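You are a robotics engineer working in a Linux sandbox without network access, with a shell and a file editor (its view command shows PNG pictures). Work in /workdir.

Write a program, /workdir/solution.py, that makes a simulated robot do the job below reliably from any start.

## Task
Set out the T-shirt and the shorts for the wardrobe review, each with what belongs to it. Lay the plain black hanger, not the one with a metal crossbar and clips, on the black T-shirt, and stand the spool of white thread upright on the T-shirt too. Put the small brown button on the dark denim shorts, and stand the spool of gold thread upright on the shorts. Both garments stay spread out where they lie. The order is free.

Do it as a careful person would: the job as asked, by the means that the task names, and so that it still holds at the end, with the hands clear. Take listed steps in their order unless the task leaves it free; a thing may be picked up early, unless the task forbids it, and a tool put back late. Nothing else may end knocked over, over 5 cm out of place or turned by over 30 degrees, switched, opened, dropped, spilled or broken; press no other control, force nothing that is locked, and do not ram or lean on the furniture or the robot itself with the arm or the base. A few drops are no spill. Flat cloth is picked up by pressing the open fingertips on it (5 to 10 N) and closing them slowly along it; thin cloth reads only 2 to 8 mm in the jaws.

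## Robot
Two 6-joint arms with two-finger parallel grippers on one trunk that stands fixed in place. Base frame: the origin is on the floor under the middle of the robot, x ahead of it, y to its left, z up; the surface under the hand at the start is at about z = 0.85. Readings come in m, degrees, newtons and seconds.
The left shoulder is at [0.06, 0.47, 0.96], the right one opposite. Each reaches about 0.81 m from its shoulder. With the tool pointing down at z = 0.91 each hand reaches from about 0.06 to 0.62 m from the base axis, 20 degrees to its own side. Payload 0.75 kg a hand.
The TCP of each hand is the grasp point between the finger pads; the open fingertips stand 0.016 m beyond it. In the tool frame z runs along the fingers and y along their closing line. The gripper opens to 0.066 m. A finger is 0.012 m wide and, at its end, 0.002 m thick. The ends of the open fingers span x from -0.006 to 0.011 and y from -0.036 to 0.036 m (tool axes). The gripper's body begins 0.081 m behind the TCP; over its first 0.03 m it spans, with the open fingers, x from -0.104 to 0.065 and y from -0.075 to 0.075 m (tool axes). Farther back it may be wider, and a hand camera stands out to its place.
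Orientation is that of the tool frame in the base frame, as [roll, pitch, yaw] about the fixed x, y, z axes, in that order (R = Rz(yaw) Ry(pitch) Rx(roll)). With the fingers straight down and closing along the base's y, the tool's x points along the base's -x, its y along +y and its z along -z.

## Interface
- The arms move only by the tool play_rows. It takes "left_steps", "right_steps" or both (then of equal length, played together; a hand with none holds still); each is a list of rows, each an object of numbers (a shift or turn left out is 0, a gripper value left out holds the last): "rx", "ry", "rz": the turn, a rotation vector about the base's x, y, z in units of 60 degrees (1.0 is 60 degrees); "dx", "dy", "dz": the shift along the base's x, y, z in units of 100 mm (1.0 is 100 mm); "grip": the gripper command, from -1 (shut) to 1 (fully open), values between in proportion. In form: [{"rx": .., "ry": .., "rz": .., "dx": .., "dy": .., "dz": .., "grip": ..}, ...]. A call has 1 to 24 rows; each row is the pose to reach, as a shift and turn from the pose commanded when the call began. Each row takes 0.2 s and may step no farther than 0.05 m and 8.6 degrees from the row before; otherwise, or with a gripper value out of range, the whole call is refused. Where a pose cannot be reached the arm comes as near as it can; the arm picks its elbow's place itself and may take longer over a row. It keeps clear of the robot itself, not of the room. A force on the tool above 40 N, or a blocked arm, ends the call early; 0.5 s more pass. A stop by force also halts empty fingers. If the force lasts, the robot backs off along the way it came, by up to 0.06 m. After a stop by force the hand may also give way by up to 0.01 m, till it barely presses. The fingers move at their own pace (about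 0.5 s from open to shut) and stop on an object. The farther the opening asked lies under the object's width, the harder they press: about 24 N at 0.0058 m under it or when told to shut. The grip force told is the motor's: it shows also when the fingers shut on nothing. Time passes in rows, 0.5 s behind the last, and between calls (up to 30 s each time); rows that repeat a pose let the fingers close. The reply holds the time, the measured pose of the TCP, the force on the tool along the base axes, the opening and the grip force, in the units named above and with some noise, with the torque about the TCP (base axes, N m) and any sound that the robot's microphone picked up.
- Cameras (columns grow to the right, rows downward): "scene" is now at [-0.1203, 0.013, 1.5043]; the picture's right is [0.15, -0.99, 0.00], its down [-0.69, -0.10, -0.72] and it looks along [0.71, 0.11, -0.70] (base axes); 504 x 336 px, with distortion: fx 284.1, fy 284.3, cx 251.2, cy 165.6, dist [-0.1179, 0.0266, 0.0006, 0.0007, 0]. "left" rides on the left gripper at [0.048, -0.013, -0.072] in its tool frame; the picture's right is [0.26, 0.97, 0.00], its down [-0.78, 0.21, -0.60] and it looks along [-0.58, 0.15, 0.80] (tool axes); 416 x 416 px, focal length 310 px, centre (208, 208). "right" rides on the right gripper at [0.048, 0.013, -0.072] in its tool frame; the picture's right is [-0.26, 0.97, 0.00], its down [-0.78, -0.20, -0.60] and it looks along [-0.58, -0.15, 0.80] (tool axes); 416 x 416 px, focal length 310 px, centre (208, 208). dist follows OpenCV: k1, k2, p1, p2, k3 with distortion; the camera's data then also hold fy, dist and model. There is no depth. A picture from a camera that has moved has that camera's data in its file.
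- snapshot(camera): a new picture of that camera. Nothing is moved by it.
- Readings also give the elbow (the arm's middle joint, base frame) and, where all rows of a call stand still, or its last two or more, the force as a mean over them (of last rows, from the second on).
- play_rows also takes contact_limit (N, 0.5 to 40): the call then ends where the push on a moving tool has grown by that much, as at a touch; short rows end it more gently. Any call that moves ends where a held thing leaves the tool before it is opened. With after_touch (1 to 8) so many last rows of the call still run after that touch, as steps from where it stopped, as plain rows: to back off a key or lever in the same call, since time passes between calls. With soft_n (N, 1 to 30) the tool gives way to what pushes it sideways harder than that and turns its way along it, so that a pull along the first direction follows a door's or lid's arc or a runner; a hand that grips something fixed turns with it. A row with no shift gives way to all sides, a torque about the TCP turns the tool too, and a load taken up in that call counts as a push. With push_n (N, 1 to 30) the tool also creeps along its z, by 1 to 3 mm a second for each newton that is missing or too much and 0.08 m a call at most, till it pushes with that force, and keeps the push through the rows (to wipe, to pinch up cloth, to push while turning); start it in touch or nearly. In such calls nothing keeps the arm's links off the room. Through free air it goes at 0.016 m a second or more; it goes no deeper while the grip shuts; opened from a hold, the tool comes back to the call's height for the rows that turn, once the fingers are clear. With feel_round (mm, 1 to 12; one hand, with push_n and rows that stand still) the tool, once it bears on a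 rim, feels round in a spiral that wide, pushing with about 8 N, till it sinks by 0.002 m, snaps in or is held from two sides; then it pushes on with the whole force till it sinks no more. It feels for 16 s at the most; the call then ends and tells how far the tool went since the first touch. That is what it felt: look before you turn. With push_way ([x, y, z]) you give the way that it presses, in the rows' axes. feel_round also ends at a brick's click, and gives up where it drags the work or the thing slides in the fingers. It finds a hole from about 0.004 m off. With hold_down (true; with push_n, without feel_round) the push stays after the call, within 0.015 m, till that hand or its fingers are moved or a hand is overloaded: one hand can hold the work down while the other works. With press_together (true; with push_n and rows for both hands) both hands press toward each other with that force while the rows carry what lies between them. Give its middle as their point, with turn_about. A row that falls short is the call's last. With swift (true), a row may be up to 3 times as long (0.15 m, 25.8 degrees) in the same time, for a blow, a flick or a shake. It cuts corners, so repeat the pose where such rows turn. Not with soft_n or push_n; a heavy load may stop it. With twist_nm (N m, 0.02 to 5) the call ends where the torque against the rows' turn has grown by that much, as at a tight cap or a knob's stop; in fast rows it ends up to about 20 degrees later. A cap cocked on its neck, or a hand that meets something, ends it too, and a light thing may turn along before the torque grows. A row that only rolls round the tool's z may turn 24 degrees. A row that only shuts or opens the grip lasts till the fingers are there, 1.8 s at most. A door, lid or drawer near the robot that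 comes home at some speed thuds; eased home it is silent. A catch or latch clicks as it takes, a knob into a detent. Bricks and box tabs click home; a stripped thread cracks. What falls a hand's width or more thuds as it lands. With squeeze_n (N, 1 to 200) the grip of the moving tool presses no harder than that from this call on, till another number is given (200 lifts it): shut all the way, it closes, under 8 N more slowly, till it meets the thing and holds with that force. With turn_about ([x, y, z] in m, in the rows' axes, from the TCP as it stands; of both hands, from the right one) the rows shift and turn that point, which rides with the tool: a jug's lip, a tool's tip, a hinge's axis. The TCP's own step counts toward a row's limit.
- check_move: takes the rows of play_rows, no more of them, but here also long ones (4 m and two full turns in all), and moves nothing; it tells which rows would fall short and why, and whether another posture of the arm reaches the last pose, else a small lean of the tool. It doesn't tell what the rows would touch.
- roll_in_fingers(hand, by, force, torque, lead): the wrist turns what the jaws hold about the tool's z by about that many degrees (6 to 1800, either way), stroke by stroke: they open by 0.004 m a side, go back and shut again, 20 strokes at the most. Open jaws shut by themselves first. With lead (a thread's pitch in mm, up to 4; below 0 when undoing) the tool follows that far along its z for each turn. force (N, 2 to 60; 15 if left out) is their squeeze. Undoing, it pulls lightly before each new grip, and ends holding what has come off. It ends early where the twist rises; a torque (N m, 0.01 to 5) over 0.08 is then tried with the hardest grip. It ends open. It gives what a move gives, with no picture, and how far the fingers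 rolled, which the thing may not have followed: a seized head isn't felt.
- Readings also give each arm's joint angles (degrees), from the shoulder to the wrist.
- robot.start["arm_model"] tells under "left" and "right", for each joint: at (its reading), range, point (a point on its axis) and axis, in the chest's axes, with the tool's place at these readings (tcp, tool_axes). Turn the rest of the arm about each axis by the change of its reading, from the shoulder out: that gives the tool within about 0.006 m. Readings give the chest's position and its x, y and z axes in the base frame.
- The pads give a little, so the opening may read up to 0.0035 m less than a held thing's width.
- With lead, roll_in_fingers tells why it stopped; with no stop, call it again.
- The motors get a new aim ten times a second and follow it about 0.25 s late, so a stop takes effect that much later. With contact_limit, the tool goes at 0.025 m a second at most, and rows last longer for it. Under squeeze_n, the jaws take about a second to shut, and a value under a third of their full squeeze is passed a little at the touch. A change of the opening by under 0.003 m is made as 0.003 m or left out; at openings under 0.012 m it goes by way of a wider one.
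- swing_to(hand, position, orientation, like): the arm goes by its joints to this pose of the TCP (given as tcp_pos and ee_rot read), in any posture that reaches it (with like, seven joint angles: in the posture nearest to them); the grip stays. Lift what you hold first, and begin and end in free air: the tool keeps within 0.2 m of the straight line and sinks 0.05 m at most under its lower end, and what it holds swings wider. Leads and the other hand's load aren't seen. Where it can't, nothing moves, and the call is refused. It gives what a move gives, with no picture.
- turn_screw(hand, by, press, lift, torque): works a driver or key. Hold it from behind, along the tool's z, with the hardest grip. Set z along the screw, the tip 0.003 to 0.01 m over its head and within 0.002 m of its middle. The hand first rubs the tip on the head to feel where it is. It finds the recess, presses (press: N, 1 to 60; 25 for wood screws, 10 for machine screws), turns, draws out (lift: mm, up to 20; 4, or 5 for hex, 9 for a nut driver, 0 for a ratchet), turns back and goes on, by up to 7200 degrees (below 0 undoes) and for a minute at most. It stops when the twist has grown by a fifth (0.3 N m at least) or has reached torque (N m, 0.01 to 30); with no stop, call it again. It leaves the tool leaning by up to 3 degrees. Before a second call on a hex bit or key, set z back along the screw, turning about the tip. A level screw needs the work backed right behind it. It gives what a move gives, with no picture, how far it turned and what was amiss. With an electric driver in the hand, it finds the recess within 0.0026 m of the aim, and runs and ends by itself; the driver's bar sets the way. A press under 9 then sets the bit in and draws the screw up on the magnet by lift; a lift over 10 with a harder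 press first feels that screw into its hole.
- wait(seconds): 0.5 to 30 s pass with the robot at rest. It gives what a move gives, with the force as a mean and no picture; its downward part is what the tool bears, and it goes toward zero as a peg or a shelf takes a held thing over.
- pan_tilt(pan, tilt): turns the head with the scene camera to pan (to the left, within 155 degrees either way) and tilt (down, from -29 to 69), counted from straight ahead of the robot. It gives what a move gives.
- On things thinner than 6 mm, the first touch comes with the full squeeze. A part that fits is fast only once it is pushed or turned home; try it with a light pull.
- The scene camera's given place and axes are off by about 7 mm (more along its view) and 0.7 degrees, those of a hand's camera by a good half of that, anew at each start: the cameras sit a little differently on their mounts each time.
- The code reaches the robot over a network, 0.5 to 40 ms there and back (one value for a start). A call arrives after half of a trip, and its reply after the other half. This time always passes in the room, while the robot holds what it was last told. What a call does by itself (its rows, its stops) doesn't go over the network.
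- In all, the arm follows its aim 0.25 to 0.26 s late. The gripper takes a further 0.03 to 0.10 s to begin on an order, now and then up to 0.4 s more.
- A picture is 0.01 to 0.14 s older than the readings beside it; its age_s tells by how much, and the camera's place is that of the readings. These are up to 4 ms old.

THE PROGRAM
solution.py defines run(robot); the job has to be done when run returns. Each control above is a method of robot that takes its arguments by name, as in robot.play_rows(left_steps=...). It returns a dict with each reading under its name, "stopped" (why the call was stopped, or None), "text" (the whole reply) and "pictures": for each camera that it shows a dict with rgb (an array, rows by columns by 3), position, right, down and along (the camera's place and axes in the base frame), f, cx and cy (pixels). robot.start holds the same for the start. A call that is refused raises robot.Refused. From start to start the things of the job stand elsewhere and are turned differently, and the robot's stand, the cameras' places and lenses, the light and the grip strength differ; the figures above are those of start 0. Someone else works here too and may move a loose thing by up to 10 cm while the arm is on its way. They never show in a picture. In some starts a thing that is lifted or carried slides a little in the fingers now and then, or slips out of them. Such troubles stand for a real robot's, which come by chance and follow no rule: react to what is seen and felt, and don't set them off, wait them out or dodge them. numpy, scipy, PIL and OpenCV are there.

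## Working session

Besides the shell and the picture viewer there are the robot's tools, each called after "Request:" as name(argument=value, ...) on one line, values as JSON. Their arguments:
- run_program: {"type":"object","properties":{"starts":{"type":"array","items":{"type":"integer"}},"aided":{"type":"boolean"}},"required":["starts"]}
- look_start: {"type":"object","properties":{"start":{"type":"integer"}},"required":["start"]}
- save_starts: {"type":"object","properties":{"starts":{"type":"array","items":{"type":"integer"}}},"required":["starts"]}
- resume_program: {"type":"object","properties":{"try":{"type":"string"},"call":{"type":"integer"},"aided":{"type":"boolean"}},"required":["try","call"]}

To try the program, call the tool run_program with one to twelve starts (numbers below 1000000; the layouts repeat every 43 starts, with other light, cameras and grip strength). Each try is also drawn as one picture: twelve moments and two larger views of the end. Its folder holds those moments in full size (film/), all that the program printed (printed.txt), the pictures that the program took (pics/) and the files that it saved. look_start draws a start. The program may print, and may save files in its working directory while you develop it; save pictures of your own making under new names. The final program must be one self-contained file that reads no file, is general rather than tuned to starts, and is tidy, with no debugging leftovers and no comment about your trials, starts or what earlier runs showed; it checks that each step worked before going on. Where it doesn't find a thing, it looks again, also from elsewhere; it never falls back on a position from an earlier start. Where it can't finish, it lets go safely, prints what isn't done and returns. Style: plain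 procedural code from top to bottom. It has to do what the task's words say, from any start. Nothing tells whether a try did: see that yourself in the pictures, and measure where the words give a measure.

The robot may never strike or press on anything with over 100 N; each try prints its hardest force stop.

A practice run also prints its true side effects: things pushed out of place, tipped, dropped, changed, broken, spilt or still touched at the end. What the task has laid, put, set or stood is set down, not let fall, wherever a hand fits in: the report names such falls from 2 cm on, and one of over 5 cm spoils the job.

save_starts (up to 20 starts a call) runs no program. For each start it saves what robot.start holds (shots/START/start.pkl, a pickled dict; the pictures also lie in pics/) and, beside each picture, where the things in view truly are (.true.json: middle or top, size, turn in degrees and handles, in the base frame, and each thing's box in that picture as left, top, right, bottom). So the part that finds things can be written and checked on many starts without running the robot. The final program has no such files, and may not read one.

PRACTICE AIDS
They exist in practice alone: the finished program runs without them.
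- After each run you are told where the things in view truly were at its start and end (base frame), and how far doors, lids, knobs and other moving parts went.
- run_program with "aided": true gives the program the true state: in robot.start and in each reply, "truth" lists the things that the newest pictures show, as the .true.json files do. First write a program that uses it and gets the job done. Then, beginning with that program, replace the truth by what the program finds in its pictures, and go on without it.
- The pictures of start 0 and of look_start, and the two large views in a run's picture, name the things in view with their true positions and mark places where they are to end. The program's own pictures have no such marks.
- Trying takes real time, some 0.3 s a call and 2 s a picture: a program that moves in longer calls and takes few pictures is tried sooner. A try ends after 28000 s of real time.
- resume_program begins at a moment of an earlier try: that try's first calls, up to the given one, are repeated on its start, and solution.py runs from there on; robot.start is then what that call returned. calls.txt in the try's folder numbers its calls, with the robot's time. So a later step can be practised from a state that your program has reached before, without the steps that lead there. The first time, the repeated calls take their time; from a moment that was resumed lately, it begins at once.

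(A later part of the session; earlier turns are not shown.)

View /workdir/tmp/a.png

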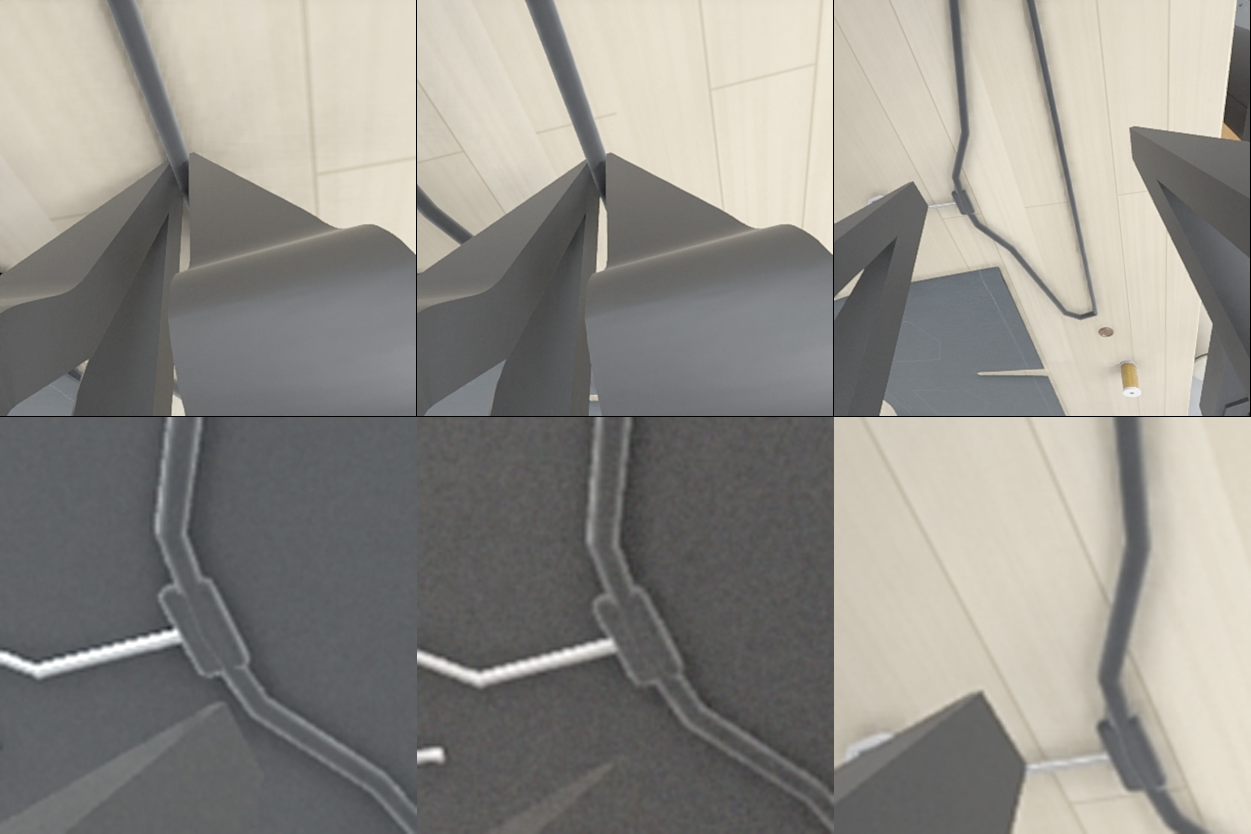

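```bash
cd /workdir && ls && wc -l core.py && sed -n 1,420p core.py
```

```text
an1.py
an2.py
an3.py
build.sh
core.py
devtail.py
ed.py
exp1.py
mont.py
offline.py
pics
pics.py
runs
shots
showlog.py
solution.py
start0
t1.py
t2.py
t3.py
t4.py
t5.py
t6.py
tmp
tr.sh
960 core.py
"""Set out the T-shirt with its hanger and white thread, and the shorts with their button and gold thread.

The head camera maps the table. Each thing is then measured again with the hand camera, gripped, carried low,
lowered until it is felt to bear on its garment, let go and looked at.
"""
from itertools import product
from types import SimpleNamespace

import cv2
import numpy as np
from scipy.ndimage import binary_fill_holes, distance_transform_edt, map_coordinates
from scipy.optimize import minimize
from scipy.spatial.transform import Rotation

TABLE = 0.85
CLOTH = 0.005
HAIR = 0.003
CARRY = 0.028
UP = np.array([0.0, 0.0, 1.0])

SHOULDER = {"left": np.array([0.06, 0.47, 0.96]), "right": np.array([0.06, -0.47, 0.96])}
OUTWARD = {"left": 1, "right": -1}
ARM_LENGTH = 0.6057
EASY_REACH, FULL_REACH = 0.575, 0.598
HAND_LENGTH = 0.2
PARK_HEADING = {"left": 45, "right": 70}
OTHER = {"left": "right", "right": "left"}
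TIP = 0.016
OPEN = 0.066
CAMERA_PLACE = {hand: np.array([0.0484, -0.0128 * side, -0.0723]) for hand, side in OUTWARD.items()}

CELL = 0.004
MAP_X, MAP_Y = np.arange(0.19, 0.96, CELL), np.arange(-1.0, 0.8, CELL)
MAP = np.stack(np.meshgrid(MAP_X, MAP_Y, indexing="ij"), -1)

GARMENT = {"hanger": "T-shirt", "white spool": "T-shirt", "gold spool": "shorts", "button": "shorts"}
NEAR_HAND = {"T-shirt": "right", "shorts": "left"}
RADIUS = {"white spool": 0.013, "gold spool": 0.013, "button": 0.0105}
HEIGHT = {"white spool": 0.042, "gold spool": 0.042, "button": 0.004}
# Stacked cylinders, far end first: from and to along the axis, radius, and the colours that each may show.
PARTS = {
    "white spool": [(-0.021, -0.018, 0.013, "white"), (-0.018, 0.018, 0.0115, "white"),
                    (0.018, 0.021, 0.013, "white"), (0.021, 0.021, 0.0033, "any")],
    "gold spool": [(-0.021, -0.018, 0.013, "white gold"), (-0.018, 0.018, 0.0115, "gold"),
                   (0.018, 0.021, 0.013, "white"), (0.021, 0.021, 0.0033, "any")],
    "button": [(-0.002, 0.002, 0.0105, "brown")],
}
# The hanger's centre lines, from the middle of its bottom bar: x toward the hook, y along the bar.
HANGER_HALF = [(0, 0), (0, 0.201), (0.023, 0.2095), (0.042, 0.192), (0.08, 0.065), (0.106, 0.028), (0.108, 0)]
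HOOK_LINE = [(0.115, 0), (0.155, 0), (0.18, -0.018), (0.2, -0.02), (0.215, 0), (0.205, 0.02), (0.188, 0.024)]
BAR_RADIUS = 0.004


class Setback(Exception):
    """A step did not work out; the table has to be looked at afresh."""


# ---------------------------------------------------------------- geometry

def unit(vector):
    return vector / np.linalg.norm(vector, axis=-1, keepdims=True)


def wrap(angle):
    return (angle + 180) % 360 - 180


def ramp(value, low, high):
    return np.clip((value - low) / (high - low), 0, 1)


def direction(heading):
    return np.array([np.cos(np.radians(heading)), np.sin(np.radians(heading)), 0.0])


def bearing(vector):
    return np.degrees(np.arctan2(vector[1], vector[0]))


def at_height(place, height):
    return np.array([place[0], place[1], TABLE + height])


def along_line(corners, spacing=0.006):
    corners = np.array(corners, float)
    return np.vstack([np.linspace(a, b, 1 + int(np.linalg.norm(b - a) / spacing), endpoint=False)
                      for a, b in zip(corners, corners[1:])] + [corners[-1:]])


def placed(points, place, heading):
    """Flat points given in a thing's own axes, in the table's axes."""
    c, s, _ = direction(heading)
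    return points @ np.array([[c, s], [-s, c]]) + np.asarray(place)[..., None, :2]


def gap(points, others):
    """For each flat point, the distance to the nearest of the others."""
    if not len(others):
        return np.full(points.shape[:-1], np.inf)
    return np.linalg.norm(points[..., None, :2] - others[:, :2], axis=-1).min(-1)


def read_map(values, points):
    return map_coordinates(values, [(points[..., 0] - MAP_X[0]) / CELL, (points[..., 1] - MAP_Y[0]) / CELL], order=1)


def in_work_area(points):
    return ((points[..., 0] > MAP_X[0]) & (points[..., 0] < MAP_X[-1])
            & (points[..., 1] > MAP_Y[0]) & (points[..., 1] < MAP_Y[-1]))


HANGER_FRAME = np.vstack([along_line(HANGER_HALF), along_line(HANGER_HALF) * [1, -1]])
HANGER_HOOK = along_line(HOOK_LINE)
HANGER_SHAPE = np.vstack([HANGER_FRAME, HANGER_HOOK])


def tool_axes(heading, tilt):
    """The fingers close level and across the heading; they point down, swung toward the heading by the tilt."""
    return Rotation.from_euler("yz", [180 - tilt, heading], degrees=True).as_matrix()


def radial(hand, place):
    return bearing(place[:2] - SHOULDER[hand][:2])


def distance_from(hand, place):
    return np.linalg.norm(place[..., :2] - SHOULDER[hand][:2], axis=-1)


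def reaches(hand, place, heading, tilt, limit=EASY_REACH):
    stretch = np.linalg.norm(place - HAND_LENGTH * tool_axes(heading, tilt)[:, 2] - SHOULDER[hand], axis=-1)
    return (stretch > 0.18) & (stretch < limit)


def within_reach(hand, place, heading, tilt):
    """The place, drawn toward the shoulder as far as the arm needs it."""
    while distance_from(hand, place) > 0.3 and not reaches(hand, place, heading, tilt):
        place = place - 0.005 * direction(radial(hand, place))
    return place


# ---------------------------------------------------------------- moving

def tool_pose(job, hand):
    axes = Rotation.from_euler("xyz", job.now[hand + "_ee_rot"], degrees=True).as_matrix()
    return np.array(job.now[hand + "_tcp_pos"]), axes


def tool_state(job, hand):
    """The measured place, heading and tilt of a hand."""
    place, axes = tool_pose(job, hand)
    heading = bearing(axes[:, 1]) - 90
    return place, heading, np.degrees(np.arctan2(axes[:, 2] @ direction(heading), -axes[2, 2]))


def make_row(shift=(0, 0, 0), turn=(0, 0, 0)):
    values = np.r_[np.multiply(shift, 10), np.divide(turn, 60)]
    return dict(zip(("dx", "dy", "dz", "rx", "ry", "rz"), map(float, values)))


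def play(job, hand, rows):
    """Play rows. The joints' friction alone can trip the force limit, so only a second such stop in a row counts."""
    again = job.now.get("stopped")
    job.now = job.robot.play_rows(**{hand + "_steps": rows})
    job.parked.discard(hand)
    if job.now["stopped"] and (again or "force" not in job.now["stopped"]):
        raise Setback(job.now["stopped"])
    return not job.now["stopped"]


def move(job, hand, goal, heading, tilt, within=0.005, pace=0.03, rows=22):
    """Go straight to a pose, and correct by the readings for the lag of the soft joints."""
    swing = wrap(heading - radial(hand, goal))
    corrections = 0
    for _ in range(40):
        start, heading0, tilt0 = tool_state(job, hand)
        axes0 = tool_pose(job, hand)[1]
        swing0 = wrap(heading0 - radial(hand, start))
        distance = np.linalg.norm(goal - start)
        angle = abs(swing - swing0) + abs(tilt - tilt0) + abs(wrap(radial(hand, goal) - radial(hand, start)))
        if (distance < within and angle < 2.5) or corrections == 4:
            break
        count = int(np.ceil(max(distance / pace, angle / (180 * pace))))
        while True:
            shares = np.arange(1, count + 1) / count
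            places = start + shares[:, None] * (goal - start)
            turns = Rotation.from_matrix([
                tool_axes(radial(hand, place) + swing0 + share * (swing - swing0), tilt0 + share * (tilt - tilt0))
                @ axes0.T for place, share in zip(places, shares)])
            if count == 1 or np.degrees((turns[1:] * turns[:-1].inv()).magnitude().max()) < 7:
                break
            count += 2
        steps = [make_row(place - start, turn) for place, turn in zip(places, turns.as_rotvec(degrees=True))][:rows]
        play(job, hand, steps + steps[-1:])
        corrections += count <= rows
    if distance > 0.025:
        raise Setback(f"the {hand} hand does not get to its place")


def shift(job, hand, by, **options):
    place, heading, tilt = tool_state(job, hand)
    move(job, hand, place + by, heading, tilt, **options)


def set_opening(job, hand, width, rows=3):
    """Move the fingers evenly to an opening, and give the opening that they come to."""
    widths = np.linspace(job.now[hand + "_width"], width, rows + 1)[1:]
    grips = np.clip(2 * widths / OPEN - 1, -1, 1)
    while not play(job, hand, [{"grip": float(grip)} for grip in (*grips, grips[-1], grips[-1])]):
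        pass
    return job.now[hand + "_width"]


def touch_down(job, hand, goal):
    """Sink in small steps over the goal until the hand no longer follows, which is where it bears."""
    heights = [tool_pose(job, hand)[0][2]]
    for _ in range(35):
        place = tool_pose(job, hand)[0]
        free = len(heights) == 1 or heights[-2] - heights[-1] > 0.001
        drift = np.clip(0.4 * (goal - place)[:2], -0.001, 0.001) * free
        play(job, hand, [make_row([*drift, -0.002])] * 2)
        heights.append(tool_pose(job, hand)[0][2])
        sunk = heights[0] - heights[-1]
        if len(heights) > 2 and heights[-3] - heights[-1] < 0.001 and (sunk > 0.002 or len(heights) > 6):
            if heights[-1] > goal[2] + 0.016:
                raise Setback("something is in the way under the hand")
            return
        if heights[-1] < goal[2] - 0.02:
            break
    raise Setback("no surface is felt under the hand")


def ease_down(job, hand, height):
    """Sink to a height in ever smaller steps, so as not to overshoot it."""
    spare = tool_pose(job, hand)[0][2] - height + 0.03
    while (left := tool_pose(job, hand)[0][2] - height) > 0.001 and spare > 0:
        step = np.clip(0.4 * left, 0.0015, 0.012)
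        play(job, hand, [make_row([0, 0, -step * share]) for share in (0.5, 1)])
        spare -= step
    if left > 0.008:
        raise Setback("something is in the way under the hand")


def withdraw(job, hand):
    """Draw a low hand back along its fingers and up, clear of everything on the table, and open it wide."""
    place, heading, tilt = tool_state(job, hand)
    if place[2] < TABLE + 0.075:
        move(job, hand, place + 0.06 * unit(UP - tool_pose(job, hand)[1][:, 2]), heading, tilt, within=0.015, pace=0.015)
    if job.now[hand + "_width"] < OPEN - 0.003:
        set_opening(job, hand, OPEN, rows=1)


def travel(job, hand, goal, heading, tilt, within=0.008):
    """Go to a pose over the table, rising first if the way there is long."""
    withdraw(job, hand)
    place, heading0, tilt0 = tool_state(job, hand)
    if place[2] < TABLE + 0.11 and np.linalg.norm((goal - place)[:2]) > 0.12:
        move(job, hand, within_reach(hand, at_height(place, 0.15), heading0, tilt0), heading0, tilt0, within=0.025)
    move(job, hand, within_reach(hand, goal, heading, tilt), heading, tilt, within=within)


def park(job, hand, aside=0):
    """Swing an arm outward, out of the other arm's way and of the head camera's view of the table."""
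    if aside or hand not in job.parked:
        heading = OUTWARD[hand] * (PARK_HEADING[hand] + aside)
        travel(job, hand, at_height(SHOULDER[hand] + 0.3 * direction(heading), 0.24), heading, 0, within=0.03)
        job.parked.add(hand)


# ---------------------------------------------------------------- pictures

def project(view, points):
    local = (points - view.position) @ view.axes.T
    depth = np.maximum(local[..., 2], 1e-3)
    x, y = np.clip(local[..., 0] / depth, -9, 9), np.clip(local[..., 1] / depth, -9, 9)
    k1, k2, p1, p2, k3 = view.dist
    r2 = np.minimum(x * x + y * y, 2.5)
    gain = 1 + r2 * (k1 + r2 * (k2 + r2 * k3))
    bent = [x * gain + 2 * p1 * x * y + p2 * (r2 + 2 * x * x), y * gain + p1 * (r2 + 2 * y * y) + 2 * p2 * x * y]
    return np.stack(bent, -1) * view.focal + view.centre


def to_level(view, pixels, height):
    """Where the rays through these pixels meet a level above the table."""
    flat = ((np.reshape(pixels, (-1, 1, 2)) - view.centre) / view.focal).astype(np.float32)
    flat = cv2.undistortPoints(flat, np.eye(3), view.dist).reshape(np.shape(pixels))
    rays = flat @ view.axes[:2] + view.axes[2]
    return view.position + rays * (TABLE + height - view.position[2]) / np.minimum(rays[..., 2:], -1e-3)


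def from_above(view, image, height=CLOTH):
    """A picture's values laid out on the map of the table; NaN where it does not show the table."""
    pixels = project(view, np.dstack([MAP, np.full(MAP.shape[:2], TABLE + height)])).astype(np.float32)
    image = np.where(view.hidden, np.nan, image).astype(np.float32)
    return cv2.remap(image, pixels, None, cv2.INTER_LINEAR, borderValue=np.nan)


def finger_outline(side, width, length):
    """The edge of one finger as its camera sees it, in tool axes: flank, both corners of the tip, other flank."""
    near, far = np.array([0.0053, side * width / 2, TIP]), np.array([-0.0053, side * width / 2, TIP])
    return np.array([near + length * np.array([0.17, side * 0.54, -1]), near,
                     far, far + length * np.array([-0.45, side * 0.15, -1])])


def calibrate(job, hand, view, place, axes):
    """Find where the camera truly sits on the hand from the edges of the open fingers against a light ground."""
    mount = job.mount[hand]
    mount.lit = np.maximum(mount.lit, ramp(view.light, -0.9, -0.35).astype(np.float32))
    points, normals = [], []
    for side in (-1, 1):
        corners = finger_outline(side, job.now[hand + "_width"], 0.02) @ axes.T + place
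        for a, b in zip(corners, corners[1:]):
            du, dv = unit(project(view, b) - project(view, a))
            points.append(np.linspace(a, b, 12)[1:-1])
            normals.append(np.tile([-side * dv, side * du], (10, 1)))
    points, normals = np.array(points), np.array(normals)

    def contrast(offset, image, span):
        pixels = project(view, points - (offset @ axes.T)[..., None, None, :])
        outside, inside = (map_coordinates(image, np.moveaxis(pixels + step * normals, -1, 0)[::-1], order=1)
                           for step in (span, -span))
        return (outside - inside).mean(-1)

    ticks = np.arange(-0.012, 0.0121, 0.002)
    offsets = np.stack(np.meshgrid(ticks, ticks, 1.8 * ticks), -1).reshape(-1, 3) @ view.axes @ axes
    scores = contrast(offsets, cv2.GaussianBlur(mount.lit, (0, 0), 3), 5).mean(-1) - 150 * (offsets ** 2).sum(-1)
    offset = offsets[scores.argmax()]
    for blur in (2.5, 1.2):
        image = cv2.GaussianBlur(mount.lit, (0, 0), blur)
        offset = minimize(lambda o: -contrast(o, image, blur).mean(), offset, method="Nelder-Mead",
                          options={"initial_simplex": offset + 0.001 * np.eye(4, 3), "xatol": 3e-5}).x
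    edges = contrast(offset, mount.lit, 3)
    if edges.mean() > max(mount.quality, 0.5) and min(edges[:3].max(), edges[3:].max()) > 0.6:
        mount.offset, mount.quality = offset, edges.mean()


def look(job, camera):
    """Take a picture, and sort its pixels by their colour as compared with the table's wood."""
    picture = job.robot.snapshot(camera=camera)["pictures"][camera]
    view = SimpleNamespace(
        camera=camera, position=np.array(picture["position"], float),
        axes=np.array([picture["right"], picture["down"], picture["along"]], float),
        focal=np.array([picture["f"], picture.get("fy", picture["f"])]),
        centre=np.array([picture["cx"], picture["cy"]]), dist=np.array(picture.get("dist", np.zeros(5)), float))
    rgb = cv2.GaussianBlur(picture["rgb"].astype(np.float32), (0, 0), 0.7)
    r, g, b = np.moveaxis(np.log(rgb + 4), 2, 0)
    tones = np.dstack([r - g, g - b, (r + g + b) / 3])
    view.pixels = np.dstack(np.meshgrid(np.arange(r.shape[1]), np.arange(r.shape[0]))).astype(float)
    ground = to_level(view, view.pixels, 0)
    bare = in_work_area(ground)
    if camera != "scene":
        bare &= read_map(job.cloth, ground) < -0.02
    brightest = np.percentile(tones[..., 2], 99)
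    bare &= tones[..., 2] > brightest - 0.6
    if bare.mean() > 0.12 or camera not in job.wood:
        wood = job.wood[camera] = np.median(tones[bare if bare.any() else tones[..., 2] > brightest - 0.6], axis=0)
    else:
        wood = np.r_[job.wood[camera][:2], brightest - 0.1]
    red, yellow, view.light = np.moveaxis(tones - wood, 2, 0)
    view.warm = warm = red + yellow
    view.colour = {
        "white": ramp(-warm, 0.05, 0.12) * ramp(view.light + 1.5 * warm, -1.0, -0.8),
        "gold": ramp(warm, 0.06, 0.18) * ramp(yellow - red, -0.06, 0.02),
        "brown": (ramp(warm - 0.2 * np.maximum(view.light, -1.1), 0.15, 0.33) * ramp(yellow - red, 0.2, 0.1)
                  * ramp(-view.light, 0.2, 0.5)),
        "any": np.ones_like(warm)}
    grey = np.clip(50 * view.light + 190, 0, 255).astype(np.uint8)
    relief = cv2.absdiff(grey, cv2.medianBlur(grey, 9 if camera == "scene" else 61)) / 50
    view.lines = cv2.GaussianBlur(np.sqrt(ramp(relief, 0.08, 0.8)), (0, 0), 0.3 if camera == "scene" else 2)
    hidden = np.zeros(warm.shape, np.uint8)
    if camera == "scene":
        for hand in SHOULDER:
            place, axes = tool_pose(job, hand)
            arm = along_line([SHOULDER[hand], job.now[hand + "_elbow"], place - HAND_LENGTH * axes[:, 2], place], 0.02)
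            for point, (u, v) in zip(arm, project(view, arm)):
                depth = (point - view.position) @ view.axes[2]
                if depth > 0.1:
                    cv2.circle(hidden, (int(u), int(v)), int(0.05 * view.focal[0] / depth), 1, -1)
    else:
        place, axes = tool_pose(job, camera)
        view.position = place + axes @ CAMERA_PLACE[camera]
        width = job.now[camera + "_width"]
        if width > OPEN - 0.003 and job.mount[camera].quality < 0.93:
            calibrate(job, camera, view, place, axes)
        view.position = view.position + axes @ job.mount[camera].offset
        for side in (-1, 1):
            corners = finger_outline(side, width, 0.07)
            corners = np.vstack([corners, corners[[3, 0]] + [0, side * 0.1, 0]])
            cv2.fillPoly(hidden, [project(view, corners @ axes.T + place).round().astype(np.int32)], 1)
        hidden = cv2.dilate(hidden, np.ones((5, 5), np.uint8))
        wall = cv2.morphologyEx((view.colour["white"] > 0.5).astype(np.uint8), cv2.MORPH_OPEN, np.ones((5, 171)))
        hidden |= cv2.dilate(wall, np.ones((15, 41), np.uint8))
    view.hidden = (hidden > 0) | ~in_work_area(ground)
    return view


# ---------------------------------------------------------------- finding things

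def colour_of(view, names):
    return np.minimum(sum(view.colour[name] for name in names.split()), 1) * ~view.hidden


def own_colour(view, name):
    return colour_of(view, " ".join({word for part in PARTS[name] for word in part[3].split()} - {"any"}))


def fit_shape(view, name, centre, axis, rest=None, sway=8):
    """Fit a spool or button to the picture by its overlap with pixels of the right colours.

    The fit may move the axis by about `sway` degrees; `rest` is the height at which the middle is expected.
    """
    ray = centre - view.position
    distance = np.linalg.norm(ray)
    size = 2 * RADIUS[name] * view.focal[0] / (ray @ view.axes[2])
    zoom, side = 44 / size, 140 if name != "button" else 90
    corner = project(view, centre) - side / 2 / zoom
    warp = np.c_[zoom * np.eye(2), -zoom * corner]

    def cut_out(image):
        return cv2.warpAffine(image.astype(np.float32), warp, (side, side))
```

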